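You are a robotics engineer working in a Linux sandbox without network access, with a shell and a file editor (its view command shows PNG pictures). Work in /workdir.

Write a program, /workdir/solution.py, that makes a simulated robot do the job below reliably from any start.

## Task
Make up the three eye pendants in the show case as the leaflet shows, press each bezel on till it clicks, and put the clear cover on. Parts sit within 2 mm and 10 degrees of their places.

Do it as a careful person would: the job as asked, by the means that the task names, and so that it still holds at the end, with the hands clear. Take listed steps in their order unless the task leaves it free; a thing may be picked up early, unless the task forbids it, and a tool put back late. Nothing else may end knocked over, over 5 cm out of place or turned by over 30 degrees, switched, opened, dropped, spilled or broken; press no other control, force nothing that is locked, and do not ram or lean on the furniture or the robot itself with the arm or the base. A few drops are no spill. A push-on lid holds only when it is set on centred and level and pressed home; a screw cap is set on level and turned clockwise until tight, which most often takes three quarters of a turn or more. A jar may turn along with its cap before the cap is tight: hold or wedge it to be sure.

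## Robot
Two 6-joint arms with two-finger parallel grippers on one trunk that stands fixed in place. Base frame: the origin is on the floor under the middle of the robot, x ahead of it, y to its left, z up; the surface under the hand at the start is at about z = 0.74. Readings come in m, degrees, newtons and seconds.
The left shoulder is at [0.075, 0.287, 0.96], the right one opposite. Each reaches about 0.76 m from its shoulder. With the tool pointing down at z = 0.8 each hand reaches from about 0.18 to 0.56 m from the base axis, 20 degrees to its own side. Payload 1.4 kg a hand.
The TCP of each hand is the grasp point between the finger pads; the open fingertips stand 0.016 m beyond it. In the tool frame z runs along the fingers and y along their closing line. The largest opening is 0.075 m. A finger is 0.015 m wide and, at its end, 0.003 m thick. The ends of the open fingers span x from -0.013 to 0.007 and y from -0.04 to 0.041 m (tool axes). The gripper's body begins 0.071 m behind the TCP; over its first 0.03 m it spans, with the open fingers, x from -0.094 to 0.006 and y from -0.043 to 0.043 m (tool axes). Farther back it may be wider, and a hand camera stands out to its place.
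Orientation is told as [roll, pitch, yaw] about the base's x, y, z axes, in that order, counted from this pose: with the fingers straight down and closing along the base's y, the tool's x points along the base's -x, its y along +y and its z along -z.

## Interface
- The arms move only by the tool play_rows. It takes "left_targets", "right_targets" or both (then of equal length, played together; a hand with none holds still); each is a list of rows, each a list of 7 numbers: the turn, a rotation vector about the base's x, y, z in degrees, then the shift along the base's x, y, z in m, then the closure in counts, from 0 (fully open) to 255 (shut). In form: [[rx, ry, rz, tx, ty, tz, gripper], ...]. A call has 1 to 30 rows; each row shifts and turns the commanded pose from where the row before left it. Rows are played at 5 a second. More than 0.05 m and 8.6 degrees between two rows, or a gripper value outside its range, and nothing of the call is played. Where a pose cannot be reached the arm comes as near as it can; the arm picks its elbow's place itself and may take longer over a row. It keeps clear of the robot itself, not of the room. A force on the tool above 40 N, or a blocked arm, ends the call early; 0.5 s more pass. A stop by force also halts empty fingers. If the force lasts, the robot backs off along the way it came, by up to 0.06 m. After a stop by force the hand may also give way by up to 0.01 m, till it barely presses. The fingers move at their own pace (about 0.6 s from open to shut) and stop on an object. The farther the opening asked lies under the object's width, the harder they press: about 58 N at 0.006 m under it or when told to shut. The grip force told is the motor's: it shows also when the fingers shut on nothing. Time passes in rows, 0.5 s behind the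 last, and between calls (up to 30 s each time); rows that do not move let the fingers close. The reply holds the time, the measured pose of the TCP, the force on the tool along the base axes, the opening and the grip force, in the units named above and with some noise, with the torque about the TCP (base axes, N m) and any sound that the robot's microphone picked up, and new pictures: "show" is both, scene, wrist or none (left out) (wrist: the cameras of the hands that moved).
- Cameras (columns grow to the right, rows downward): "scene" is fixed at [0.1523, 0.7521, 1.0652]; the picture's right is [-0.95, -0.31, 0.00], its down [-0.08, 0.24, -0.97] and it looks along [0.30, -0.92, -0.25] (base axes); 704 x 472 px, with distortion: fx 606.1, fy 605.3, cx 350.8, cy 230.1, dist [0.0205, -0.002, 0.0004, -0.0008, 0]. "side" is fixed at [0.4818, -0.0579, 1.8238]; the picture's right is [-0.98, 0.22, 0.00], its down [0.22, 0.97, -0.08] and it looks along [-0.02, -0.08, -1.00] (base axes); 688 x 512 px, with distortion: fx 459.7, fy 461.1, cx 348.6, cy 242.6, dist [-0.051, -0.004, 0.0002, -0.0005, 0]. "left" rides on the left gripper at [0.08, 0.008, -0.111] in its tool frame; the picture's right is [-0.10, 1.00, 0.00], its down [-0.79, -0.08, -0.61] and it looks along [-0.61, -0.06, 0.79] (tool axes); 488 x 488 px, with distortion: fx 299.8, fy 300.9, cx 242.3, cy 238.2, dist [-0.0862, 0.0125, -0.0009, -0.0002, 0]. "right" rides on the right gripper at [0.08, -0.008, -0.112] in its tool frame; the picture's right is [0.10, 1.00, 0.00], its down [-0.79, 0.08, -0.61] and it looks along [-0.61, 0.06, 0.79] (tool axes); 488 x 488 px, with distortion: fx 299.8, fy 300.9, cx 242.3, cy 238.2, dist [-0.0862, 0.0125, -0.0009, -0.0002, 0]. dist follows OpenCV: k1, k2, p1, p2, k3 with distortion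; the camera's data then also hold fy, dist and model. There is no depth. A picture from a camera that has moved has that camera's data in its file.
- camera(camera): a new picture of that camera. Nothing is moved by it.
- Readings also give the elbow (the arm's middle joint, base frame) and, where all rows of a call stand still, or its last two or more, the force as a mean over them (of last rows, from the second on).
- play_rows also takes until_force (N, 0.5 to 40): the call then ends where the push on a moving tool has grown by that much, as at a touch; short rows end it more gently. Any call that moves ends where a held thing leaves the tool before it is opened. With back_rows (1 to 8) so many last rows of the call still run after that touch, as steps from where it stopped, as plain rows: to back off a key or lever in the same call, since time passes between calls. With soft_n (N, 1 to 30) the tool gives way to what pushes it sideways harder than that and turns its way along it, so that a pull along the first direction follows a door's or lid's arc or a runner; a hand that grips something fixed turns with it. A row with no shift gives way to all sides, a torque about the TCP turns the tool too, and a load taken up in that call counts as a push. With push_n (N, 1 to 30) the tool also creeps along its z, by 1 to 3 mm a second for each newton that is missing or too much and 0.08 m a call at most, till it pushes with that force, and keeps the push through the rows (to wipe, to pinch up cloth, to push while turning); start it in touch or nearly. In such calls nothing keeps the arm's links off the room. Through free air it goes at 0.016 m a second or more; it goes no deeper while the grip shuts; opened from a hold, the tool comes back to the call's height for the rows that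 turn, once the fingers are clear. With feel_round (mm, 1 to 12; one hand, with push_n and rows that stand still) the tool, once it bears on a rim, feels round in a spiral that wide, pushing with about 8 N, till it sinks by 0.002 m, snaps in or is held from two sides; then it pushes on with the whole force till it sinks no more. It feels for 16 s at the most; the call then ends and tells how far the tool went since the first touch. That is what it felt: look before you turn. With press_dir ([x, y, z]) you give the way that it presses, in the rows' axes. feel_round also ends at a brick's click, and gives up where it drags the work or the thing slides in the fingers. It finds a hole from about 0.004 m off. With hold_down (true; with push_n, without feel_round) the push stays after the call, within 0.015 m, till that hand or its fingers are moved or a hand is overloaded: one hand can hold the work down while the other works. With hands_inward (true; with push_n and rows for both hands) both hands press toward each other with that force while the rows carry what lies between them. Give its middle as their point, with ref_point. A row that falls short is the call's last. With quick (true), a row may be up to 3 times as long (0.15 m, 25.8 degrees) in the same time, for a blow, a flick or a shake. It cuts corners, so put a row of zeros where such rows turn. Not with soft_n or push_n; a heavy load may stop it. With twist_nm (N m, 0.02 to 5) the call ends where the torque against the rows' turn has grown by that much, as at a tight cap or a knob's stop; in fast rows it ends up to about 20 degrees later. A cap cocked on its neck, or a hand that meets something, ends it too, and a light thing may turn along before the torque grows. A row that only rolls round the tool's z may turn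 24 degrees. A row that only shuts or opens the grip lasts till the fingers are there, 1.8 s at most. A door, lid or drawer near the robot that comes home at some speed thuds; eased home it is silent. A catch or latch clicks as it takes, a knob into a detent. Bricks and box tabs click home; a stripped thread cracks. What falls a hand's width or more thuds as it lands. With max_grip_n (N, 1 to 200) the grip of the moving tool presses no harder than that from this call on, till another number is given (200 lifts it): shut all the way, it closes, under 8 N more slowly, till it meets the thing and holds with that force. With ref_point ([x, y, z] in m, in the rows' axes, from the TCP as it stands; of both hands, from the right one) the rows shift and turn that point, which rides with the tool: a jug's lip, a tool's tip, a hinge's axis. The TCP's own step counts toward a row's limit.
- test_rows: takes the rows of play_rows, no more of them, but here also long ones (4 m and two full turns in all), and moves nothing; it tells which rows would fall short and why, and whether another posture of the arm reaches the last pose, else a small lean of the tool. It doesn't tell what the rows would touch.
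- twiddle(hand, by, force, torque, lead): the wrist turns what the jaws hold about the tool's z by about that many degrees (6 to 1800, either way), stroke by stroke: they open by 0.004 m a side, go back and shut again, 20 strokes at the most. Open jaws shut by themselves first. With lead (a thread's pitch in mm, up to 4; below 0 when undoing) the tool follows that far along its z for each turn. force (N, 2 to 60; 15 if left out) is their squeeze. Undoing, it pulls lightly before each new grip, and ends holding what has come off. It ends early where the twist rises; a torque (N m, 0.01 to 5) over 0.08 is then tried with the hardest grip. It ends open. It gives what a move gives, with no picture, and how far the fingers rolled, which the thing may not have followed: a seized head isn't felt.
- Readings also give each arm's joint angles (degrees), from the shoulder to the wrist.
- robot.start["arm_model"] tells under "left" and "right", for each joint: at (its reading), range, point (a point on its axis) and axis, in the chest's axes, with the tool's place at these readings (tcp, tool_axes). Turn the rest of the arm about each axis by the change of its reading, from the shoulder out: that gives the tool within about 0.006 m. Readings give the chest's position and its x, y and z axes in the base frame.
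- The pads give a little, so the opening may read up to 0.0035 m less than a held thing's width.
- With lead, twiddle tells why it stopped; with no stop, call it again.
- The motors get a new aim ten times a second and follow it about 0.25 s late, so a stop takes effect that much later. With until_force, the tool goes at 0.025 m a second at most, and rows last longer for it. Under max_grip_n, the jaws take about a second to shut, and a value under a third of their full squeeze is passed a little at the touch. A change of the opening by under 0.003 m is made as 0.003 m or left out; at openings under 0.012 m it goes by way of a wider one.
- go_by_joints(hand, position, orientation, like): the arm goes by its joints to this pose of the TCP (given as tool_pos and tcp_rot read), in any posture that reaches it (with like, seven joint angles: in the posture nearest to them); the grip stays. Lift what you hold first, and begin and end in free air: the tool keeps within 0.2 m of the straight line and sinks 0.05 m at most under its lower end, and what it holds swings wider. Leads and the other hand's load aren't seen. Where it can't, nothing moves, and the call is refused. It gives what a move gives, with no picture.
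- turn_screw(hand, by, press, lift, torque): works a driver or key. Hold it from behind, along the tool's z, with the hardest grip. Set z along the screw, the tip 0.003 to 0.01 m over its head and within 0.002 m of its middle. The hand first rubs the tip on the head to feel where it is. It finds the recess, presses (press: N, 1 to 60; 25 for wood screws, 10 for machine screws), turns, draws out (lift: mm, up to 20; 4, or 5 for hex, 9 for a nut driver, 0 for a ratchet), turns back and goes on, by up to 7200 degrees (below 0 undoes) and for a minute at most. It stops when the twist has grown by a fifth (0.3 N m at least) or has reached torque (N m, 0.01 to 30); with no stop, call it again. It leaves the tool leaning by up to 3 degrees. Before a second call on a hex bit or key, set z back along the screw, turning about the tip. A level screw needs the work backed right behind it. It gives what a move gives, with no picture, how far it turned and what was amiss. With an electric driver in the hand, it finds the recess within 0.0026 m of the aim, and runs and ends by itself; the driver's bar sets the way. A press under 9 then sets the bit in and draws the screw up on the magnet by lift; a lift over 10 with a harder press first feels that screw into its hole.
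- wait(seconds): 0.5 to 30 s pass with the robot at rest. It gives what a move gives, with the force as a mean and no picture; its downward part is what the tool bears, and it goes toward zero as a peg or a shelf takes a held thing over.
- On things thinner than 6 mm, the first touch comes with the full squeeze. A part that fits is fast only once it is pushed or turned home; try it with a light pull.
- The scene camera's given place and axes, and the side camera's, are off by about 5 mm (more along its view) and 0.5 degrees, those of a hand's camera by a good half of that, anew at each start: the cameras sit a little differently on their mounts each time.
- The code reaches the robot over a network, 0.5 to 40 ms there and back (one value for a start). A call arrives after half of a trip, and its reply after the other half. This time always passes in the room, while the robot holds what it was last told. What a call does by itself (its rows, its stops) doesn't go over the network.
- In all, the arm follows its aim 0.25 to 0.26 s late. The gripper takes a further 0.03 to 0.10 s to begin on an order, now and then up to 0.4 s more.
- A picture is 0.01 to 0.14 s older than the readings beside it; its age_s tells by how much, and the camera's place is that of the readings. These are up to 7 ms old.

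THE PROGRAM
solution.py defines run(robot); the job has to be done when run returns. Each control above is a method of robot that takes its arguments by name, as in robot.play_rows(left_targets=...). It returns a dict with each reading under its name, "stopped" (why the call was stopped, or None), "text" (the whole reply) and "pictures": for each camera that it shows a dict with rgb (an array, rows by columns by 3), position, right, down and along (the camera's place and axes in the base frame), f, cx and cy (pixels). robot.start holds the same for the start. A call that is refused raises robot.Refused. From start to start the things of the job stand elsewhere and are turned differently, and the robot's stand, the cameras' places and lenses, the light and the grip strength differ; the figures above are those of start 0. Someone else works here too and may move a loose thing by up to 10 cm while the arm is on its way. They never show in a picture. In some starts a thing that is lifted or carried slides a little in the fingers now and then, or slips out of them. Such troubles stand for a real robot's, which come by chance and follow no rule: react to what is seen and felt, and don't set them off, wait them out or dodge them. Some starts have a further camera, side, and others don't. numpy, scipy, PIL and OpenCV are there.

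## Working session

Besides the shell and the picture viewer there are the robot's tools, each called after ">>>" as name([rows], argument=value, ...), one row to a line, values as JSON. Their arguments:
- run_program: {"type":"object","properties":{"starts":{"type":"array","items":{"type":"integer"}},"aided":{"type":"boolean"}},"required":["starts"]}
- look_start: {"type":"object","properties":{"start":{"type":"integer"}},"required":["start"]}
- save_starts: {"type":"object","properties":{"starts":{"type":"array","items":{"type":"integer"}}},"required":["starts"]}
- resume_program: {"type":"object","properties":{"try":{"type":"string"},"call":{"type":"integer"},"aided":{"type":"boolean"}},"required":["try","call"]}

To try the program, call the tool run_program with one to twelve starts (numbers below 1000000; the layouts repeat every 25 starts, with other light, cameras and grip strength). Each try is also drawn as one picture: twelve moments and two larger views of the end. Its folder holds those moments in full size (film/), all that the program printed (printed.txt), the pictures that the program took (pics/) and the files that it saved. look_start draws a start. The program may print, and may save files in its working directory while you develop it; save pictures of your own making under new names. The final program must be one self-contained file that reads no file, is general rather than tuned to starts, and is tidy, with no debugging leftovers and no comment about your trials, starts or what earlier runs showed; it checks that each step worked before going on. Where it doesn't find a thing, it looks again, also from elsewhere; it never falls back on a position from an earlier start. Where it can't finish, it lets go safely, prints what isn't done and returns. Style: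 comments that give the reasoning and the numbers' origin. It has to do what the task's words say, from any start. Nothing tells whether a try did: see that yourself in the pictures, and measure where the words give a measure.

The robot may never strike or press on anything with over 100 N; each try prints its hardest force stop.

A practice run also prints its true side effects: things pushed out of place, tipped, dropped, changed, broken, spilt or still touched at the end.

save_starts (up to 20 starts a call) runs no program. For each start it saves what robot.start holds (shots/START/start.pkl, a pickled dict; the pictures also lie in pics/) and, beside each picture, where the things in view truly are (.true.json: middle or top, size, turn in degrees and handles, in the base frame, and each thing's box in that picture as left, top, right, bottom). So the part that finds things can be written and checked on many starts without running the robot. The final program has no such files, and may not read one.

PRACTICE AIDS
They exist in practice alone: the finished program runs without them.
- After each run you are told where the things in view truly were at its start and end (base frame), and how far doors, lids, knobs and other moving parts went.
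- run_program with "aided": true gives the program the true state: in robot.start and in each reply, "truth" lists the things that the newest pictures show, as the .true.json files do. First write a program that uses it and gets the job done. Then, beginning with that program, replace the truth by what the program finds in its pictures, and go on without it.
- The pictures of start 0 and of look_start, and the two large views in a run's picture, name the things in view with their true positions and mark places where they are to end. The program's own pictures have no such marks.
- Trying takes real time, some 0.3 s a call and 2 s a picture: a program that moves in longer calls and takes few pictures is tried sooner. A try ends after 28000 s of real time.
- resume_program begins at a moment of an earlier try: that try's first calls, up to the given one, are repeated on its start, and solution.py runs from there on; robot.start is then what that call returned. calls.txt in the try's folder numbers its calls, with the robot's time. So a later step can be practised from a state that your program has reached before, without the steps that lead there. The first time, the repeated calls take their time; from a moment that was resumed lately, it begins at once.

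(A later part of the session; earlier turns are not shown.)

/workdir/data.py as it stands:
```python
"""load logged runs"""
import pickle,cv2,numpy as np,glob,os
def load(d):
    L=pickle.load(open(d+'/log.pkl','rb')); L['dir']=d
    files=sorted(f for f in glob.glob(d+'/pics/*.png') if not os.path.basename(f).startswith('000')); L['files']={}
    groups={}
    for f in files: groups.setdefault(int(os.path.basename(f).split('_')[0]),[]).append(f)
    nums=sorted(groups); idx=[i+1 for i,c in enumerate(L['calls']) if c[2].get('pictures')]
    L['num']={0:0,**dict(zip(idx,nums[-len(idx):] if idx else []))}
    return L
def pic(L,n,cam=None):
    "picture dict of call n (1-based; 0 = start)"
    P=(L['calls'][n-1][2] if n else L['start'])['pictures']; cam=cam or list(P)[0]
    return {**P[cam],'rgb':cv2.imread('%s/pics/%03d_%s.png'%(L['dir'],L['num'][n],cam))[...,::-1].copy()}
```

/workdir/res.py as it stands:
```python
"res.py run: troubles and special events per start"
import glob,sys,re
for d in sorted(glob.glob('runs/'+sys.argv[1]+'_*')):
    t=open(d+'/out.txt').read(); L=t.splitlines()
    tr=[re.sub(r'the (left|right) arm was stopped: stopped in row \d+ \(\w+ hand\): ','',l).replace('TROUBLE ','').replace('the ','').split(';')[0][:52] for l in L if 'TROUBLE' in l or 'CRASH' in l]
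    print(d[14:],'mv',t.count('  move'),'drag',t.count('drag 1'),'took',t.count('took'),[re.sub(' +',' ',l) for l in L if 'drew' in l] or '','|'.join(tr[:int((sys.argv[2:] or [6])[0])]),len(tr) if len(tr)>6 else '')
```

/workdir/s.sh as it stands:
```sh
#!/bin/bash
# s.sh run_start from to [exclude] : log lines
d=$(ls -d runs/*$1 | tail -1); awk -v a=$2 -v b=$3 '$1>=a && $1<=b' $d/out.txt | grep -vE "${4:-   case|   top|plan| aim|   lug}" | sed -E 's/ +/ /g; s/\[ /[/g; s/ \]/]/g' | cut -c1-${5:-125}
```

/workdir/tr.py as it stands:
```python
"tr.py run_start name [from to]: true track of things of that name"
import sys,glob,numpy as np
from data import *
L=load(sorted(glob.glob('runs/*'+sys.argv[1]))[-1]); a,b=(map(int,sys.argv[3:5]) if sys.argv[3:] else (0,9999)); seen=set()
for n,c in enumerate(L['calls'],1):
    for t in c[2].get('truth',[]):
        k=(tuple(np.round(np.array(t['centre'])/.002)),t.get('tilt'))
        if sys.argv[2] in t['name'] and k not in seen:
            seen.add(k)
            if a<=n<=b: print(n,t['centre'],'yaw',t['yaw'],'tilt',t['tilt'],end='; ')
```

>>> run_program(starts=[139,147,141,116,134,135,138,142,145,148,149,150], aided=true)

```text
start 139: the program ran to its end; ended at 784 s after 498 calls; force stops 0; side effects: none; picture: runs/036_start139/film.png
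truly, at the start (base frame, m): show case middle [0.568, -0.021, 0.755], turned 7.0 degrees; locket back middle [0.405, -0.026, 0.744], turned -128.0 degrees; locket eye middle [0.521, 0.23, 0.746], turned 18.0 degrees; locket back middle [0.72, -0.17, 0.744], turned 174.0 degrees; locket eye middle [0.638, 0.219, 0.746], turned -153.0 degrees; locket back middle [0.544, -0.218, 0.744], turned -159.0 degrees; locket eye middle [0.362, 0.126, 0.746], turned -96.0 degrees; case cover middle [0.529, 0.119, 0.766], turned 13.0 degrees; snap bezel middle [0.319, -0.185, 0.745], turned 32.0 degrees; snap bezel middle [0.523, -0.325, 0.745], turned -108.0 degrees; snap bezel middle [0.349, -0.297, 0.745], turned 112.0 degrees; clay horn middle [0.45, 0.53, 0.76], turned -90.0 degrees; clay horn middle [0.508, 0.53, 0.76], turned -90.0 degrees; drying board middle [0.46, 0.285, 0.747], turned -90.0 degrees; dragon eye middle [0.45, 0.655, 0.75], turned -65.0 degrees; clay horn middle [0.566, 0.53, 0.76], turned -90.0 degrees
truly, at the end (base frame, m): show case middle [0.545, -0.013, 0.755], turned 6.0 degrees; locket back middle [0.489, -0.017, 0.77], turned 7.0 degrees; locket eye middle [0.49, -0.022, 0.778], turned 0.0 degrees; locket back middle [0.545, -0.011, 0.77], turned 8.0 degrees; locket eye middle [0.545, -0.016, 0.778], turned -171.0 degrees; locket back middle [0.601, -0.006, 0.77], turned 5.0 degrees; locket eye middle [0.601, -0.01, 0.778], turned -98.0 degrees; case cover middle [0.545, -0.013, 0.784], turned 6.0 degrees; snap bezel middle [0.49, -0.022, 0.776], turned 43.0 degrees; snap bezel middle [0.545, -0.016, 0.776], turned -77.0 degrees; snap bezel middle [0.601, -0.01, 0.776], turned 156.0 degrees; drying board middle [0.46, 0.285, 0.747],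 turned -90.0 degrees; clay horn middle [0.45, 0.53, 0.76], turned -90.0 degrees; clay horn middle [0.508, 0.53, 0.76], turned -90.0 degrees; clay horn middle [0.566, 0.53, 0.76], turned -90.0 degrees; dragon eye middle [0.45, 0.655, 0.75], turned -65.0 degrees
The three pendants are made up and the cover is on.

start 147: the program ran to its end; ended at 736 s after 461 calls; force stops 0; side effects: none; picture: runs/036_start147/film.png
truly, at the start (base frame, m): show case middle [0.572, -0.007, 0.755], turned 94.0 degrees; locket back middle [0.361, 0.147, 0.744], turned 151.0 degrees; locket eye middle [0.402, -0.042, 0.755], turned -25.0 degrees; locket back middle [0.35, -0.168, 0.744], turned -118.0 degrees; locket eye middle [0.355, 0.225, 0.746], turned 128.0 degrees; locket back middle [0.399, -0.026, 0.744], turned -1.0 degrees; locket eye middle [0.422, 0.075, 0.746], turned -75.0 degrees; case cover middle [0.577, 0.348, 0.766], turned 65.0 degrees; snap bezel middle [0.511, -0.235, 0.745], turned -42.0 degrees; snap bezel middle [0.647, -0.195, 0.745], turned 171.0 degrees; snap bezel middle [0.602, -0.266, 0.745], turned -101.0 degrees; drying board middle [0.46, 0.285, 0.747], turned -90.0 degrees
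truly, at the end (base frame, m): show case middle [0.572, -0.007, 0.755], turned 94.0 degrees; locket back middle [0.575, -0.062, 0.77], turned 92.0 degrees; locket eye middle [0.58, -0.062, 0.778], turned 3.0 degrees; locket back middle [0.571, -0.006, 0.77], turned 94.0 degrees; locket eye middle [0.575, -0.006, 0.778], turned 113.0 degrees; locket back middle [0.567, 0.049, 0.77], turned 94.0 degrees; locket eye middle [0.571, 0.049, 0.778], turned -74.0 degrees; case cover middle [0.572, -0.007, 0.784], turned 94.0 degrees; snap bezel middle [0.579, -0.062, 0.776], turned -21.0 degrees; snap bezel middle [0.575, -0.006, 0.776], turned -169.0 degrees; snap bezel middle [0.571, 0.049, 0.776], turned -69.0 degrees; drying board middle [0.46, 0.285, 0.747], turned -90.0 degrees; clay horn middle [0.45, 0.53, 0.76], turned -90.0 degrees; clay horn middle [0.508, 0.53, 0.76], turned -90.0 degrees; clay horn middle [0.566, 0.53, 0.76], turned -90.0 degrees; dragon eye middle [0.45, 0.655, 0.75], turned -65.0 degrees
The three pendants are made up and the cover is on.

start 141: the program ran to its end; ended at 825 s after 517 calls; force stops 0; side effects: none; picture: runs/036_start141/film.png
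truly, at the start (base frame, m): show case middle [0.626, -0.072, 0.755], turned -48.0 degrees; locket back middle [0.541, -0.29, 0.744], turned 120.0 degrees; locket eye middle [0.334, 0.112, 0.751], turned 160.0 degrees; locket back middle [0.336, -0.303, 0.744], turned 96.0 degrees; locket eye middle [0.533, 0.262, 0.746], turned -4.0 degrees; locket back middle [0.665, -0.405, 0.744], turned -95.0 degrees; locket eye middle [0.478, -0.094, 0.746], turned -23.0 degrees; case cover middle [0.686, 0.209, 0.766], turned -90.0 degrees; snap bezel middle [0.334, -0.173, 0.745], turned -86.0 degrees; snap bezel middle [0.523, 0.126, 0.745], turned -104.0 degrees; snap bezel middle [0.469, -0.189, 0.745], turned -157.0 degrees; clay horn middle [0.5, 0.38, 0.76], turned -90.0 degrees; dragon eye middle [0.5, 0.505, 0.75], turned -65.0 degrees; clay horn middle [0.558, 0.38, 0.76], turned -90.0 degrees; clay eyelid middle [0.583, 0.483, 0.757], turned -94.0 degrees; clay horn middle [0.616, 0.38, 0.76], turned -90.0 degrees
truly, at the end (base frame, m): show case middle [0.614, -0.077, 0.755], turned -48.0 degrees; locket back middle [0.579, -0.034, 0.77], turned -50.0 degrees; locket eye middle [0.575, -0.037, 0.778], turned 80.0 degrees; locket back middle [0.616, -0.076, 0.77], turned -50.0 degrees; locket eye middle [0.613, -0.078, 0.778], turned -52.0 degrees; locket back middle [0.654, -0.117, 0.77], turned -51.0 degrees; locket eye middle [0.651, -0.12, 0.778], turned -18.0 degrees; case cover middle [0.614, -0.077, 0.784], turned 132.0 degrees; snap bezel middle [0.575, -0.037, 0.776], turned -91.0 degrees; snap bezel middle [0.613, -0.078, 0.776], turned -162.0 degrees; snap bezel middle [0.65, -0.12, 0.776], turned -168.0 degrees; clay horn middle [0.5, 0.38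, 0.76], turned -90.0 degrees; clay horn middle [0.558, 0.38, 0.76], turned -90.0 degrees; dragon eye middle [0.5, 0.505, 0.75], turned -65.0 degrees; drying board middle [0.38, 0.063, 0.747], turned -77.0 degrees; clay horn middle [0.616, 0.38, 0.76], turned -90.0 degrees
The three pendants are made up and the cover is on.

start 116: the program ran to its end; ended at 989 s after 635 calls; force stops 0; side effects: none; picture: runs/036_start116/film.png
truly, at the start (base frame, m): show case middle [0.626, -0.072, 0.755], turned -48.0 degrees; locket back middle [0.541, -0.29, 0.744], turned 120.0 degrees; locket eye middle [0.334, 0.112, 0.751], turned 160.0 degrees; locket back middle [0.336, -0.303, 0.744], turned 96.0 degrees; locket eye middle [0.533, 0.262, 0.746], turned -4.0 degrees; locket back middle [0.665, -0.405, 0.744], turned -95.0 degrees; locket eye middle [0.478, -0.094, 0.746], turned -23.0 degrees; case cover middle [0.686, 0.209, 0.766], turned -90.0 degrees; snap bezel middle [0.334, -0.173, 0.745], turned -86.0 degrees; snap bezel middle [0.523, 0.126, 0.745], turned -104.0 degrees; snap bezel middle [0.469, -0.189, 0.745], turned -157.0 degrees; drying board middle [0.38, 0.064, 0.747], turned -78.0 degrees; clay horn middle [0.5, 0.38, 0.76], turned -90.0 degrees; clay horn middle [0.558, 0.38, 0.76], turned -90.0 degrees
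truly, at the end (base frame, m): show case middle [0.609, -0.079, 0.755], turned -48.0 degrees; locket back middle [0.573, -0.036, 0.77], turned -49.0 degrees; locket eye middle [0.57, -0.039, 0.778], turned 82.0 degrees; locket back middle [0.61, -0.077, 0.77], turned -46.0 degrees; locket eye middle [0.607, -0.08, 0.778], turned -51.0 degrees; locket back middle [0.648, -0.119, 0.77], turned -49.0 degrees; locket eye middle [0.644, -0.122, 0.778], turned -38.0 degrees; case cover middle [0.608, -0.079, 0.784], turned -48.0 degrees; snap bezel middle [0.57, -0.039, 0.776], turned -87.0 degrees; snap bezel middle [0.607, -0.08, 0.776], turned -154.0 degrees; snap bezel middle [0.644, -0.122, 0.776], turned -158.0 degrees; clay horn middle [0.5, 0.38, 0.76], turned -90.0 degrees; clay horn middle [0.558, 0.38, 0.76], turned -90.0 degrees; dragon eye middle [0.5, 0.505, 0.75], turned -65.0 degrees; drying board middle [0.38, 0.064, 0.747], turned -78.0 degrees; clay horn middle [0.616, 0.38, 0.76], turned -90.0 degrees
The three pendants are made up and the cover is on.

start 134: the program ran to its end; ended at 713 s after 461 calls; force stops 0; side effects: none; picture: runs/036_start134/film.png
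truly, at the start (base frame, m): show case middle [0.377, 0.059, 0.755], turned 103.0 degrees; locket back middle [0.452, -0.114, 0.744], turned 102.0 degrees; locket eye middle [0.372, 0.327, 0.746], turned 29.0 degrees; locket back middle [0.499, -0.23, 0.744], turned 13.0 degrees; locket eye middle [0.381, 0.234, 0.746], turned -145.0 degrees; locket back middle [0.524, -0.013, 0.744], turned -49.0 degrees; locket eye middle [0.529, 0.147, 0.746], turned -50.0 degrees; case cover middle [0.676, 0.368, 0.766], turned 122.0 degrees; snap bezel middle [0.566, -0.189, 0.745], turned 78.0 degrees; snap bezel middle [0.264, -0.02, 0.745], turned 137.0 degrees; snap bezel middle [0.502, -0.347, 0.745], turned -146.0 degrees; drying board middle [0.46, 0.285, 0.747], turned -90.0 degrees; clay horn middle [0.45, 0.53, 0.76], turned -90.0 degrees; clay horn middle [0.508, 0.53, 0.76], turned -90.0 degrees; clay horn middle [0.566, 0.53, 0.76], turned -90.0 degrees
truly, at the end (base frame, m): show case middle [0.378, 0.059, 0.755], turned 103.0 degrees; locket back middle [0.389, 0.005, 0.77], turned 104.0 degrees; locket eye middle [0.394, 0.006, 0.778], turned -14.0 degrees; locket back middle [0.376, 0.06, 0.77], turned 101.0 degrees; locket eye middle [0.381, 0.061, 0.778], turned 173.0 degrees; locket back middle [0.364, 0.114, 0.77], turned 107.0 degrees; locket eye middle [0.369, 0.115, 0.778], turned -60.0 degrees; case cover middle [0.378, 0.06, 0.784], turned 103.0 degrees; snap bezel middle [0.394, 0.006, 0.776], turned 108.0 degrees; snap bezel middle [0.381, 0.061, 0.776], turned 128.0 degrees; snap bezel middle [0.369, 0.115, 0.776], turned -86.0 degrees; drying board middle [0.46, 0.285, 0.747], turned -90.0 degrees; clay horn middle [0.45, 0.53, 0.76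], turned -90.0 degrees; clay horn middle [0.508, 0.53, 0.76], turned -90.0 degrees; clay horn middle [0.566, 0.53, 0.76], turned -90.0 degrees; dragon eye middle [0.45, 0.655, 0.75], turned -65.0 degrees
The three pendants are made up and the cover is on.

start 135: the program ran to its end; ended at 1145 s after 692 calls; force stops 0; side effects: none; picture: runs/036_start135/film.png
truly, at the start (base frame, m): show case middle [0.417, 0.065, 0.755], turned -174.0 degrees; locket back middle [0.581, -0.066, 0.744], turned 22.0 degrees; locket eye middle [0.511, -0.081, 0.746], turned -8.0 degrees; locket back middle [0.457, -0.238, 0.744], turned 43.0 degrees; locket eye middle [0.434, 0.245, 0.746], turned -93.0 degrees; locket back middle [0.604, 0.072, 0.744], turned -152.0 degrees; locket eye middle [0.516, 0.309, 0.759], turned 137.0 degrees; case cover middle [0.649, 0.266, 0.766], turned 86.0 degrees; snap bezel middle [0.493, -0.154, 0.745], turned -49.0 degrees; snap bezel middle [0.702, -0.073, 0.745], turned -56.0 degrees; snap bezel middle [0.786, -0.314, 0.745], turned 175.0 degrees; drying board middle [0.511, 0.242, 0.747], turned -104.0 degrees
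truly, at the end (base frame, m): show case middle [0.419, 0.065, 0.755], turned -174.0 degrees; locket back middle [0.475, 0.069, 0.77], turned -174.0 degrees; locket eye middle [0.474, 0.074, 0.778], turned 2.0 degrees; locket back middle [0.419, 0.063, 0.77], turned -170.0 degrees; locket eye middle [0.418, 0.068, 0.778], turned -127.0 degrees; locket back middle [0.364, 0.058, 0.77], turned -175.0 degrees; locket eye middle [0.364, 0.062, 0.778], turned 146.0 degrees; case cover middle [0.419, 0.065, 0.784], turned 6.0 degrees; snap bezel middle [0.474, 0.074, 0.776], turned -30.0 degrees; snap bezel middle [0.419, 0.068, 0.776], turned -26.0 degrees; snap bezel middle [0.363, 0.062, 0.776], turned -135.0 degrees; clay horn middle [0.5, 0.48, 0.76], turned -90.0 degrees; drying board middle [0.511, 0.242, 0.747], turned -104.0 degrees; clay horn middle [0.558, 0.48, 0.76], turned -90.0 degrees; dragon eye middle [0.5, 0.605, 0.75], turned -65.0 degrees; clay horn middle [0.616, 0.48, 0.76], turned -90.0 degrees
The three pendants are made up and the cover is on.

start 138: the program ran to its end; ended at 707 s after 455 calls; force stops 0; side effects: none; picture: runs/036_start138/film.png
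truly, at the start (base frame, m): show case middle [0.471, -0.042, 0.755], turned 178.0 degrees; locket back middle [0.629, -0.209, 0.744], turned -42.0 degrees; locket eye middle [0.424, 0.118, 0.746], turned 63.0 degrees; locket back middle [0.419, -0.331, 0.744], turned -77.0 degrees; locket eye middle [0.507, 0.07, 0.746], turned -136.0 degrees; locket back middle [0.626, 0.09, 0.744], turned -127.0 degrees; locket eye middle [0.629, 0.015, 0.746], turned 102.0 degrees; case cover middle [0.657, 0.231, 0.766], turned 83.0 degrees; snap bezel middle [0.448, -0.251, 0.745], turned 180.0 degrees; snap bezel middle [0.69, -0.028, 0.745], turned -1.0 degrees; snap bezel middle [0.383, -0.157, 0.745], turned -32.0 degrees; drying board middle [0.51, 0.235, 0.747], turned -90.0 degrees
truly, at the end (base frame, m): show case middle [0.471, -0.042, 0.755], turned 178.0 degrees; locket back middle [0.528, -0.045, 0.77], turned 179.0 degrees; locket eye middle [0.528, -0.04, 0.778], turned 39.0 degrees; locket back middle [0.472, -0.043, 0.77], turned 178.0 degrees; locket eye middle [0.472, -0.039, 0.778], turned -142.0 degrees; locket back middle [0.416, -0.041, 0.77], turned 179.0 degrees; locket eye middle [0.416, -0.037, 0.778], turned 90.0 degrees; case cover middle [0.472, -0.042, 0.784], turned -2.0 degrees; snap bezel middle [0.528, -0.04, 0.776], turned -161.0 degrees; snap bezel middle [0.472, -0.039, 0.776], turned -5.0 degrees; snap bezel middle [0.416, -0.037, 0.776], turned -13.0 degrees; clay horn middle [0.5, 0.48, 0.76], turned -90.0 degrees; drying board middle [0.51, 0.235, 0.747], turned -90.0 degrees; clay horn middle [0.558, 0.48, 0.76], turned -90.0 degrees; dragon eye middle [0.5, 0.605, 0.75], turned -65.0 degrees; clay horn middle [0.616, 0.48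, 0.76], turned -90.0 degrees
The three pendants are made up and the cover is on.

start 142: the program ran to its end; ended at 934 s after 609 calls; force stops 0; side effects: none; picture: runs/036_start142/film.png
truly, at the start (base frame, m): show case middle [0.507, 0.032, 0.755], turned -178.0 degrees; locket back middle [0.263, -0.228, 0.744], turned -47.0 degrees; locket eye middle [0.447, 0.258, 0.754], turned 58.0 degrees; locket back middle [0.471, -0.37, 0.744], turned 165.0 degrees; locket eye middle [0.342, 0.345, 0.746], turned -20.0 degrees; locket back middle [0.555, -0.157, 0.744], turned -109.0 degrees; locket eye middle [0.397, 0.286, 0.754], turned 118.0 degrees; case cover middle [0.575, 0.31, 0.766], turned -89.0 degrees; snap bezel middle [0.576, -0.076, 0.745], turned 27.0 degrees; snap bezel middle [0.299, -0.064, 0.745], turned -123.0 degrees; snap bezel middle [0.567, 0.173, 0.745], turned -135.0 degrees; drying board middle [0.425, 0.275, 0.747], turned -61.0 degrees; clay horn middle [0.45, 0.53, 0.76], turned -90.0 degrees; clay horn middle [0.508, 0.53, 0.76], turned -90.0 degrees
truly, at the end (base frame, m): show case middle [0.508, 0.033, 0.755], turned -178.0 degrees; locket back middle [0.564, 0.033, 0.77], turned -178.0 degrees; locket eye middle [0.565, 0.038, 0.778], turned 86.0 degrees; locket back middle [0.508, 0.031, 0.77], turned -178.0 degrees; locket eye middle [0.508, 0.036, 0.778], turned -57.0 degrees; locket back middle [0.452, 0.029, 0.77], turned 179.0 degrees; locket eye middle [0.451, 0.034, 0.778], turned 88.0 degrees; case cover middle [0.508, 0.033, 0.784], turned -178.0 degrees; snap bezel middle [0.564, 0.038, 0.776], turned 37.0 degrees; snap bezel middle [0.508, 0.036, 0.776], turned -106.0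 degrees; snap bezel middle [0.452, 0.034, 0.776], turned -156.0 degrees; drying board middle [0.423, 0.274, 0.747], turned -62.0 degrees; clay horn middle [0.45, 0.53, 0.76], turned -90.0 degrees; clay horn middle [0.508, 0.53, 0.76], turned -90.0 degrees; clay horn middle [0.566, 0.53, 0.76], turned -90.0 degrees; dragon eye middle [0.45, 0.655, 0.75], turned -65.0 degrees
The three pendants are made up and the cover is on.

start 145: the program ran to its end; ended at 707 s after 459 calls; force stops 0; side effects: none; picture: runs/036_start145/film.png
truly, at the start (base frame, m): show case middle [0.525, -0.07, 0.755], turned -81.0 degrees; locket back middle [0.273, -0.25, 0.744], turned 9.0 degrees; locket eye middle [0.365, -0.156, 0.752], turned -16.0 degrees; locket back middle [0.611, -0.239, 0.744], turned 78.0 degrees; locket eye middle [0.433, 0.335, 0.746], turned -168.0 degrees; locket back middle [0.378, -0.14, 0.744], turned 152.0 degrees; locket eye middle [0.421, -0.013, 0.752], turned -65.0 degrees; case cover middle [0.567, 0.182, 0.766], turned -100.0 degrees; snap bezel middle [0.635, -0.337, 0.745], turned -110.0 degrees; snap bezel middle [0.399, -0.029, 0.745], turned 108.0 degrees; snap bezel middle [0.371, -0.266, 0.745], turned -171.0 degrees; drying board middle [0.46, 0.185, 0.747], turned -90.0 degrees; clay horn middle [0.45, 0.43, 0.76], turned -90.0 degrees; clay horn middle [0.508, 0.43, 0.76], turned -90.0 degrees
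truly, at the end (base frame, m): show case middle [0.525, -0.07, 0.755], turned -81.0 degrees; locket back middle [0.519, -0.014, 0.77], turned -79.0 degrees; locket eye middle [0.514, -0.015, 0.778], turned -44.0 degrees; locket back middle [0.527, -0.07, 0.77], turned -81.0 degrees; locket eye middle [0.523, -0.07, 0.778], turned 151.0 degrees; locket back middle [0.536, -0.125, 0.77], turned -82.0 degrees; locket eye middle [0.532, -0.125, 0.778], turned -73.0 degrees; case cover middle [0.525, -0.07, 0.784], turned -81.0 degrees; snap bezel middle [0.514, -0.015, 0.776], turned -80.0 degrees; snap bezel middle [0.523, -0.07, 0.776], turned 96.0 degrees; snap bezel middle [0.532, -0.126, 0.776], turned -161.0 degrees; clay horn middle [0.45, 0.43, 0.76], turned -90.0 degrees; clay horn middle [0.508, 0.43, 0.76], turned -90.0 degrees; drying board middle [0.46, 0.185, 0.747], turned -90.0 degrees; dragon eye middle [0.45, 0.555, 0.75], turned -65.0 degrees; clay horn middle [0.566, 0.43, 0.76], turned -90.0 degrees
The three pendants are made up and the cover is on.

start 148: the program ran to its end; ended at 805 s after 511 calls; force stops 0; side effects: none; picture: runs/036_start148/film.png
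truly, at the start (base frame, m): show case middle [0.556, -0.166, 0.755], turned -85.0 degrees; locket back middle [0.6, -0.461, 0.744], turned -101.0 degrees; locket eye middle [0.422, 0.029, 0.746], turned -88.0 degrees; locket back middle [0.395, -0.55, 0.744], turned -69.0 degrees; locket eye middle [0.453, 0.172, 0.746], turned 44.0 degrees; locket back middle [0.396, -0.342, 0.744], turned -72.0 degrees; locket eye middle [0.497, -0.027, 0.76], turned -177.0 degrees; case cover middle [0.667, 0.139, 0.766], turned -103.0 degrees; snap bezel middle [0.671, -0.266, 0.745], turned 125.0 degrees; snap bezel middle [0.498, -0.313, 0.745], turned -84.0 degrees; snap bezel middle [0.426, -0.113, 0.745], turned 179.0 degrees; dragon eye middle [0.5, 0.405, 0.75], turned -65.0 degrees; clay horn middle [0.5, 0.28, 0.76], turned -90.0 degrees; clay eyelid middle [0.583, 0.383, 0.757], turned -94.0 degrees; clay horn middle [0.558, 0.28, 0.76], turned -90.0 degrees; plaque base middle [0.58, 0.59, 0.752], turned -90.0 degrees
truly, at the end (base frame, m): show case middle [0.568, -0.24, 0.755], turned -86.0 degrees; locket back middle [0.567, -0.184, 0.77], turned -87.0 degrees; locket eye middle [0.563, -0.185, 0.778], turned -119.0 degrees; locket back middle [0.571, -0.24, 0.77], turned -85.0 degrees; locket eye middle [0.566, -0.241, 0.778], turned 7.0 degrees; locket back middle [0.574, -0.296, 0.77], turned -86.0 degrees; locket eye middle [0.57, -0.296, 0.778], turned 155.0 degrees; case cover middle [0.569, -0.241, 0.784], turned -86.0 degrees; snap bezel middle [0.562, -0.184, 0.776], turned 125.0 degrees; snap bezel middle [0.566, -0.24, 0.776], turned -79.0 degrees; snap bezel middle [0.57, -0.296, 0.776], turned 148.0 degrees; clay horn middle [0.5, 0.28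, 0.76], turned -90.0 degrees; dragon eye middle [0.5, 0.405, 0.75], turned -65.0 degrees; clay horn middle [0.558, 0.28, 0.76], turned -90.0 degrees; clay eyelid middle [0.583, 0.383, 0.757], turned -94.0 degrees; clay horn middle [0.616, 0.28, 0.76], turned -90.0 degrees
The three pendants are made up and the cover is on.

start 149: the program ran to its end; ended at 847 s after 560 calls; force stops 0; side effects: none; picture: runs/036_start149/film.png
truly, at the start (base frame, m): show case middle [0.541, -0.059, 0.755], turned -78.0 degrees; locket back middle [0.41, -0.167, 0.744], turned 75.0 degrees; locket eye middle [0.543, 0.18, 0.746], turned 65.0 degrees; locket back middle [0.315, -0.254, 0.744], turned 102.0 degrees; locket eye middle [0.431, 0.294, 0.746], turned -161.0 degrees; locket back middle [0.49, -0.35, 0.744], turned -84.0 degrees; locket eye middle [0.423, -0.103, 0.746], turned -101.0 degrees; case cover middle [0.634, 0.232, 0.766], turned -102.0 degrees; snap bezel middle [0.365, -0.069, 0.745], turned 165.0 degrees; snap bezel middle [0.572, -0.342, 0.745], turned 28.0 degrees; snap bezel middle [0.634, -0.23, 0.745], turned -14.0 degrees; clay horn middle [0.45, 0.43, 0.76], turned -90.0 degrees; dragon eye middle [0.45, 0.555, 0.75], turned -65.0 degrees; clay horn middle [0.508, 0.43, 0.76], turned -90.0 degrees; clay eyelid middle [0.533, 0.533, 0.757], turned -94.0 degrees; clay horn middle [0.566, 0.43, 0.76], turned -90.0 degrees
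truly, at the end (base frame, m): show case middle [0.541, -0.059, 0.755], turned -78.0 degrees; locket back middle [0.532, -0.004, 0.77], turned -77.0 degrees; locket eye middle [0.528, -0.005, 0.778], turned 45.0 degrees; locket back middle [0.543, -0.059, 0.77], turned -80.0 degrees; locket eye middle [0.539, -0.059, 0.778], turned 169.0 degrees; locket back middle [0.555, -0.114, 0.77], turned -78.0 degrees; locket eye middle [0.55, -0.115, 0.778], turned -116.0 degrees; case cover middle [0.542, -0.059, 0.784], turned -78.0 degrees; snap bezel middle [0.527, -0.005, 0.776], turned 155.0 degrees; snap bezel middle [0.539, -0.06, 0.776], turned 58.0 degrees; snap bezel middle [0.55, -0.114, 0.776], turned -5.0 degrees; clay horn middle [0.45, 0.43, 0.76], turned -90.0 degrees; clay horn middle [0.508, 0.43, 0.76], turned -90.0 degrees; drying board middle [0.461, 0.185, 0.747], turned -90.0 degrees; dragon eye middle [0.45, 0.555, 0.75], turned -65.0 degrees; clay horn middle [0.566, 0.43, 0.76], turned -90.0 degrees
The three pendants are made up and the cover is on.

start 150: the program ran to its end; ended at 766 s after 498 calls; force stops 0; side effects: none; picture: runs/036_start150/film.png
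truly, at the start (base frame, m): show case middle [0.56, -0.04, 0.755], turned -82.0 degrees; locket back middle [0.564, -0.315, 0.744], turned -163.0 degrees; locket eye middle [0.418, -0.084, 0.746], turned -24.0 degrees; locket back middle [0.358, -0.172, 0.744], turned 165.0 degrees; locket eye middle [0.378, 0.284, 0.75], turned 85.0 degrees; locket back middle [0.413, -0.406, 0.744], turned -103.0 degrees; locket eye middle [0.381, 0.073, 0.746], turned 158.0 degrees; case cover middle [0.575, 0.21, 0.766], turned -75.0 degrees; snap bezel middle [0.703, -0.366, 0.745], turned -13.0 degrees; snap bezel middle [0.586, -0.192, 0.745], turned 145.0 degrees; snap bezel middle [0.505, -0.467, 0.745], turned -143.0 degrees; drying board middle [0.424, 0.198, 0.747], turned -82.0 degrees; clay horn middle [0.45, 0.43, 0.76], turned -90.0 degrees; clay horn middle [0.508, 0.43, 0.76], turned -90.0 degrees
truly, at the end (base frame, m): show case middle [0.56, -0.04, 0.755], turned -82.0 degrees; locket back middle [0.555, 0.015, 0.77], turned -84.0 degrees; locket eye middle [0.55, 0.014, 0.778], turned -10.0 degrees; locket back middle [0.562, -0.04, 0.77], turned -84.0 degrees; locket eye middle [0.558, -0.041, 0.778], turned 81.0 degrees; locket back middle [0.57, -0.095, 0.77], turned -81.0 degrees; locket eye middle [0.566, -0.097, 0.778], turned 129.0 degrees; case cover middle [0.56, -0.04, 0.784], turned -82.0 degrees; snap bezel middle [0.55, 0.015, 0.776], turned 47.0 degrees; snap bezel middle [0.558, -0.041, 0.776], turned 163.0 degrees; snap bezel middle [0.565, -0.096, 0.776], turned -104.0 degrees; clay horn middle [0.45, 0.43, 0.76], turned -90.0 degrees; drying board middle [0.424, 0.198, 0.747], turned -82.0 degrees; clay horn middle [0.508, 0.43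, 0.76], turned -90.0 degrees; dragon eye middle [0.45, 0.555, 0.75], turned -65.0 degrees; clay horn middle [0.566, 0.43, 0.76], turned -90.0 degrees
The three pendants are made up and the cover is on.
```

```bash
cd /workdir; cp -r src tmp/src_036; python res.py 036 | cut -c1-420
```

```text
116 mv 17 drag 3 took 1 ['93 drew 15.29 [-17.02 -5.65] 0.62'] 399 orange eye is not where it was 
134 mv 14 drag 0 took 0  307 silver bezel is not where it was|412 held thing left tool 
135 mv 16 drag 3 took 1  369 silver bezel has slid in jaws|606 cover does not come down in its place|655 cover does not come down in its place 
138 mv 12 drag 1 took 0  70 gold back is not where it was 
139 mv 12 drag 1 took 0 ['74 drew 31.9 [-25.77 6.93] -1.48']  
141 mv 15 drag 0 took 0 ['93 drew 15.27 [-11.87 -3.87] 0.32']  
142 mv 17 drag 3 took 1  77 fingers do not come down round green eye 
145 mv 13 drag 0 took 0   
147 mv 15 drag 0 took 0  61 green eye is not where it was|69 green eye is not where it was|137 silver back is not where it was 
148 mv 17 drag 0 took 0  121 silver back is not where it was|134 silver back is not where it was|146 silver back is not where it was|164 jaws shut to 7 mm, which is not silver back 
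149 mv 15 drag 1 took 0  70 gold back is not where it was|484 cover does not come down in its place|524 cover does not come down in its place 
150 mv 12 drag 2 took 1   
```

View /workdir/runs/036_start150/film.png

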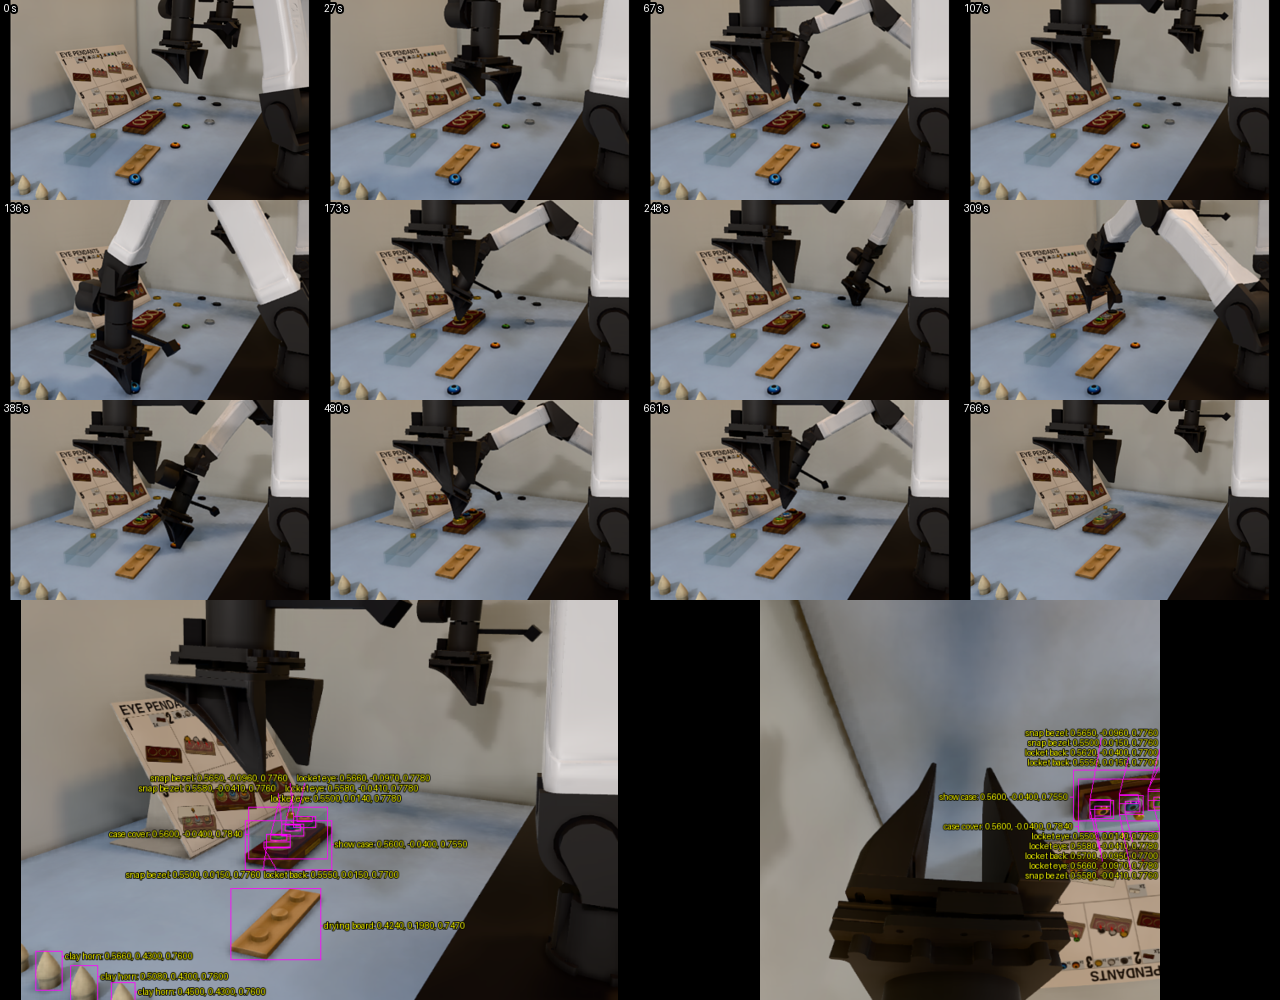

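```bash
cd /workdir && ./s.sh 036_start149 462 560 'aim|case|plan|track' 150; echo; ./s.sh 036_start135 575 692 'aim|case|plan|track' 150
```

```text
466 landed [2.87 -1.88 3.5 2.86 -1.88 2.02] [0.3 -1.4 -0.4]
470 landed [-1.9 0.44 -4.02 -1.72 0.47 -3.84] [-5. 3.4 -2.]
471 eased [-1.52 0.83 0.77 -0.98 0.94 1.65]
472 eased [1.76 -0.86 7.28 2.01 -0.8 6.66]
473 eased [0.5 -0.49 6.98 0.86 -0.4 6.28]
477 landed [-0.25 -0.1 0.25 0.16 -0.01 0.72] [0.1 0. -0.7]
482 landed [-0.75 -0.71 -2.16 -0.79 -0.72 -2.04] [-3.1 1.4 -1.2]
483 eased [1.39 -1.24 7.43 1.31 -1.25 6.55]
484 eased [0.66 -0.35 6.74 0.46 -0.39 5.83]
484 TROUBLE the cover does not come down in its place
491 fit_in cover
495 examine cover 0.66 1 [416.14 -39.01 740.74] 88.6
495 move cover right 30.0 20.0 40.0 None 
502 straddle [1.53 0.7 0.] -0.05 34.52 [-2.2 -0.1 2.2]
503 gripped 15.3 37.7
505 in hand 0.57 1 [-0.04 0.18 -0.29 -1.54 2.57 1.7] 15.3
507 still 0.96 0.0 0.34 15.3
511 landed [1.46 0.9 1.62 1.92 0.99 1.68] [-2.9 -1.2 0.8]
516 landed [-1.02 -0.36 -0.41 -0.61 -0.27 -0.74] [-2.4 -0.7 0.4]
520 landed [-0.88 -0.25 -0.31 -0.48 -0.16 -0.34] [-1.8 -2. 0.7]
524 landed [1.37 0.88 2.33 1.47 0.91 2.61] [-3.2 -1.4 -1.5]
524 TROUBLE the cover does not come down in its place
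531 fit_in cover
534 examine cover 0.62 1 [453.45 -115.21 737.95] -80.86
534 move cover right 350.0 20.0 350.0 None 
541 straddle [1.13 0.05 0.] 0.29 34.0 [-1.8 0.5 2.9]
542 gripped 15.3 36.3
544 in hand 0.6 1 [0.84 0.57 0.13 -0.1 -0.7 0.12] 15.3
546 still 0.85 0.0 0.94 15.3
551 landed [-1.18 -0.62 -4.02 -1.23 -0.62 -4.9] [0.2 0.5 -0.5]
552 eased [-0.08 -0.49 1.32 -0.17 -0.51 1.]
559 top 1.0
559 top 1.0
559 off 0.64 0 [0.63 -0.12 -0.27] [0.4 -0.1 0.53 -0.33] [0.88 -0.05 0.35 0.79]
559 check cover 0.18 [0.63 -0.12 -0.]
560 cpu 46.78

581 straddle [2.47 1. 0.] -0.11 32.39 [-2.3 0.1 3.9]
582 gripped 15.4 33.5
584 in hand 0.77 1 [0.22 0.09 -0.41 0.17 1.16 0.49] 15.4
586 still 1.0 0.0 0.65 15.4
592 landed [2.58 -1.26 3.46 2.54 -0.98 4.87] [-1. 0.3 2.]
596 landed [1.98 -1.75 3.38 1.99 -1.89 4.41] [-1.8 1.8 1.3]
600 landed [1.28 -2.25 3.04 1.34 -2.81 3.83] [-0.8 0.7 2.9]
606 landed [1.88 -1.48 3.03 1.95 -2.11 4.15] [-1.6 0.3 1.1]
606 TROUBLE the cover does not come down in its place
613 fit_in cover
617 examine cover 0.6 1 [414.33 -84.09 736.8] 38.91
617 move cover right 40.0 15.0 10.0 None 
624 straddle [0.25 0.27 0.] -0.02 32.33 [-0.4 0.3 4.]
625 gripped 15.4 33.1
627 in hand 0.73 1 [-0.39 -0.24 -0.47 2.18 -0.04 -1.88] 15.4
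629 still 0.59 4.96 0.54 15.4
636 landed [0.34 0.05 -0.35 0.32 0.08 -3.96] [-1.6 -1.2 2.5]
637 eased [0.83 0.71 6.45 0.89 0.23 5.63]
641 landed [-0.32 -0.42 -1.42 -0.27 -0.78 -2.66] [-1.1 -0.8 2.2]
642 eased [0.34 -0.55 6.47 0.41 -1.11 6.04]
643 eased [0.08 -0.07 6.62 0.12 -0.4 6.08]
647 landed [0.16 -0.65 -1.74 0.18 -0.85 -2.52] [-1.5 -1. 0.9]
648 eased [1.59 -1. 6.66 1.71 -2.08 6.44]
649 eased [0.48 -0.13 6.17 0.53 -0.61 5.98]
654 landed [-0.02 -0.95 -1.22 -0.02 -0.88 -2.31] [-2.2 -2.6 -0.9]
655 eased [0.31 -0.02 6.46 0.27 0.27 6.55]
655 TROUBLE the cover does not come down in its place
663 fit_in cover
666 examine cover 0.73 1 [408. -39.32 738.02] 4.38
666 move cover left 340.0 10.0 340.0 None 
674 straddle [1.86 0.63 0.] -0.75 35.3 [0.9 -1. 3.3]
675 gripped 15.4 33.3
677 in hand 0.73 1 [-0.01 -0.36 -0.44 0.28 -0.1 -0.23] 15.4
679 still 0.96 0.5 0.51 15.4
683 landed [-1.13 1.32 -2.15 -1.14 1.44 -4.09] [-1.1 1.2 -0.9]
684 eased [0.48 -0.27 0.73 0.5 -0.5 0.92]
691 top 0.81
691 top 0.83
691 off 0.42 0 [-0.07 -0.41 -0.65] [-0.18 -0.04 -0.31 -0.56] [0.07 -0.5 0.46 0.15]
691 check cover 0.12 [-0.07 -0.41 -0.]
692 cpu 54.54
```

```bash
cd /workdir && ./s.sh 036_start148 105 200 'aim|case|plan' 150; python tr.py 036_start148 'locket back' 100 200 | cut -c1-900
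```

```text
108 lug 0.9 0.9
108 off 0.75 0 [0.44 -0.56 -0.11] [0.64 -0.44 0.13 -0.71] [0.64 -0.32 0.34 0.65]
108 check gold back 0.39 [0.44 -0.56 -0.]
108 fit_in silver back
111 examine silver back 0.91 0.86 [389.75 -561.22 741.11] -69.0
111 move silver back right 240.0 45.0 320.0 [0.41 -0.44 0.74] 
114 track 0.78 0.96 [1.6 5.76 2.41]
118 track 0.58 0.39 [-13.68 -29.64 -5.44]
121 track 0.42 0.2 [4.51 12.77 4.01]
121 TROUBLE the silver back is not where it was
123 fit_in silver back
126 examine silver back 1.0 0.89 [389. -560.94 742.09] -70.0
126 move silver back right 240.0 45.0 320.0 [0.41 -0.44 0.74] 
129 track 0.73 0.93 [3.18 5.51 1.66]
134 track 0.44 0.16 [-10.59 -20.29 -2.47]
134 TROUBLE the silver back is not where it was
136 fit_in silver back
139 examine silver back 0.94 0.91 [389.59 -560.61 741.82] -70.0
139 move silver back right 240.0 45.0 320.0 [0.41 -0.44 0.74] 
142 track 0.69 0.93 [2.38 7.03 2.64]
146 track 0.44 0.12 [-7.67 -14.01 -0.62]
146 TROUBLE the silver back is not where it was
148 fit_in silver back
151 examine silver back 0.92 0.83 [390.12 -560.85 740.68] -69.0
151 move silver back right 240.0 45.0 320.0 [0.41 -0.44 0.74] 
154 track 0.56 -0.09 [1.88 4.42 -0.82]
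158 track 0.61 -0.01 [5.26 9.29 1.31]
158 straddle [10.32 1.65 0.] -0.03 1.14 [0.1 1.6 3.5]
163 track 0.55 0.0 [-1.35 2.71 0.36]
163 straddle [1.12 3.88 0.] -0.17 1.33 [-0.3 0.3 2.8]
164 gripped 6.8 47.8
164 TROUBLE the jaws shut to 7 mm, which is not the silver back
167 fit_in silver back
170 examine silver back 0.86 0.93 [386.36 -574.21 741.33] -29.0
170 stretch -20.0 37.5 -45.0 27.37 [-29.55 35.43 122.29 -10.56 18.79 -21.47]
173 track 0.92 0.98 [1.19 2.8 -0.74]
176 hooked [2.69 -2.51 3.61] [-1.3 1. 5.8]
178 fit_in silver back
181 examine silver back 0.97 0.93 [342.46 -536.47 740.58] -31.0
181 move silver back right 280.0 30.0 310.0 [0.34 -0.44 0.74] 
184 track 0.97 0.97 [0.26 2.06 1.68]
188 track 0.8 0.98 [-0.41 0.48 -1.02]
188 straddle [-0.34 0.43 0.] -0.37 0.88 [-1.5 0.4 5.5]
189 gripped 37.8 22.4
191 in hand 0.61 0.87 [-0.36 0.23 -0. 0.76 0.16 0.8] 37.7
197 fit_in silver back
200 examine silver back 0.69 0.94 [338.62 -441.62 734.45] -2.0
200 move silver back right 50.0 15.0 320.0 None 
100 [0.569, -0.185, 0.781] yaw -87.0 tilt 1; 101 [0.567, -0.185, 0.774] yaw -87.0 tilt 1; 102 [0.566, -0.184, 0.77] yaw -86.0 tilt 0; 164 [0.388, -0.562, 0.745] yaw -29.0 tilt 0; 177 [0.344, -0.524, 0.744] yaw -30.0 tilt 0; 190 [0.344, -0.525, 0.784] yaw -31.0 tilt 0; 192 [0.331, -0.432, 0.772] yaw -1.0 tilt 1; 193 [0.343, -0.435, 0.758] yaw -1.0 tilt 3; 194 [0.334, -0.431, 0.745] yaw -1.0 tilt 1; 196 [0.334, -0.431, 0.744] yaw -1.0 tilt 0; 
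```

```bash
cd /workdir && cat t59.py; python t59.py 036_start148:114 036_start148:118 036_start148:121 036_start148:134 036_start148:146 036_start148:154 036_start148:158 036_start148:163; cat t81.py | head -50
```

```text
"dir:n ... -> log lines before + truth of the nearest part + zoomed pictures"
from dev import *
ims=[];lab=[]
for a in sys.argv[1:]:
    d,n=a.split(':'); d=glob.glob('runs/*'+d)[-1]; n=int(n); L=load(d)
    N=[x for x in L['notes'] if x[0]<=n]; mv=[x for x in N if x[1][:1]==('  move',)][-1]
    k=[x for x in N if 'pose' in x[2]][-1]; m=k[0]; T=L['calls'][m-1][2].get('truth',[])
    t=min(T,key=lambda t:norm(np.array(t['centre'])-k[2]['pose'][:3,3]))
    print(a,mv[1][1:5],m,k[2]['stage'],np.round(k[1][1],2),'truth',t['name'],t['centre'],'tilt',t.get('tilt'),'est',k[2]['pose'][:3,3].round(3),'open',L['calls'][m-2][2].get(mv[1][2]+'_gripper_width'))
    rig,arms,views=rebuild(dict(L,calls=L['calls'][:m])); v=views[-1]; rig.state=[x[2]['rig'] for x in N if 'rig' in x[2]][-1]
    c=v.pixels(carry(inv(v.pose),k[2]['pose'][:3,3]+5*MM*Z)); im=show(v,sc=3,crop=None)
    nm=k[2]['part']; p=Part(nm.split()[-1],nm.split()[0] if ' ' in nm else 'gold'); seen=inv(v.pose)@k[2]['pose']
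    for q in v.pixels(carry(seen,p.round_edges(inv(seen)[:3,3])[0])): cv2.circle(im,tuple(np.round((q+.5)*3-.5).astype(int)),1,(255,0,255),-1)
    ims.append(cv2.getRectSubPix(im,(420,420),(float(c[0]*3),float(c[1]*3)))); lab.append(a)
sheet(ims,'tmp/s.png',4,1,lab)
036_start148:114 ('silver back', 'right', np.float64(239.99999999999997), np.float64(45.0)) 114 track 0.78 truth locket back [0.395, -0.55, 0.744] tilt 0 est [ 0.39 -0.56  0.74] open 0.0548
036_start148:118 ('silver back', 'right', np.float64(239.99999999999997), np.float64(45.0)) 118 track 0.58 truth locket back [0.395, -0.55, 0.744] tilt 0 est [ 0.38 -0.58  0.74] open 0.0547
036_start148:121 ('silver back', 'right', np.float64(239.99999999999997), np.float64(45.0)) 121 track 0.42 truth locket back [0.395, -0.55, 0.744] tilt 0 est [ 0.38 -0.57  0.74] open 0.0547
036_start148:134 ('silver back', 'right', np.float64(239.99999999999997), np.float64(45.0)) 134 track 0.44 truth locket back [0.395, -0.55, 0.744] tilt 0 est [ 0.38 -0.58  0.74] open 0.055
036_start148:146 ('silver back', 'right', np.float64(239.99999999999997), np.float64(45.0)) 146 track 0.44 truth locket back [0.395, -0.55, 0.744] tilt 0 est [ 0.38 -0.57  0.74] open 0.0527
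036_start148:154 ('silver back', 'right', np.float64(239.99999999999997), np.float64(45.0)) 154 track 0.56 truth locket back [0.395, -0.55, 0.744] tilt 0 est [ 0.39 -0.56  0.74] open 0.0539
036_start148:158 ('silver back', 'right', np.float64(239.99999999999997), np.float64(45.0)) 158 track 0.61 truth locket back [0.395, -0.55, 0.744] tilt 0 est [ 0.4  -0.55  0.74] open 0.0538
036_start148:163 ('silver back', 'right', np.float64(239.99999999999997), np.float64(45.0)) 163 track 0.55 truth locket back [0.395, -0.55, 0.744] tilt 0 est [ 0.4  -0.55  0.74] open 0.0538
from dev import *
S=[o for o in pickle.load(open('tmp/silver.pkl','rb')) if 'back' in o['part']]; rows=[]; ims=[]; lab=[]
def mk(o):
    robot=Stub(o['L']); arms={n:Arm(robot,n) for n in('left','right')}; rig=Rig(robot,arms.values()); rig.state=o['state']; a=arms[o['arm']]; a.read(o['reply']); return View(rig,a,o['pic']),a
def variant(circles,at,colour):
    q=Part('back','silver')
    if circles:
        base=q.round_edges
        def e(eye):
            A=at(eye); x=(*outline(np.array(circles)*MM,A,eye,-1),np.tile(colour,(len(A),1)))
            return [np.vstack(c) for c in zip(base(eye),x)]
        q.round_edges=e
    return q
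far=lambda eye:heading(eye)+np.linspace(110,250,20)*DEG
V=[variant(None,0,0)]+[variant(c,at,col) for c in([(15.6,9),(15.3,7.2)],[(15.2,9),(15,6.8)]) for at,col in((lambda e:ROUND[::2],np.zeros(3)),(far,np.zeros(3)),(far,-OFF_DARK),(lambda e:ROUND[::2],-OFF_DARK))]
for o in S:
    v,a=mk(o); p=V[0]; pose=upright(o['prev']); above=a.tip_height()-pose[2,3]; low=above<.02
    if low and abs(above)<8*MM: pose=along_sight(v,pose,pose[2,3]+above,p.waist)
    R=[fit_part(v,q,pose,square(.009 if low else .02,1.2*MM),depth=10*MM) for q in V]
    rows.append([(f.share,f.lug,(f.pose[2,3]-R[0].pose[2,3])*1e3) for f in R])
r=np.array(rows); good=r[:,0,1]>.85
for k in range(len(V)): print(k,'share',np.percentile(r[:,k,0],[2,10,50]),'lug',r[:,k,1].mean().round(3),'worse than best by .2:',(r[:,k,1]<r[:,:,1].max(1)-.2).sum(),'dz',np.percentile(r[good,k,2],[10,50,90]))
print(len(r))
```

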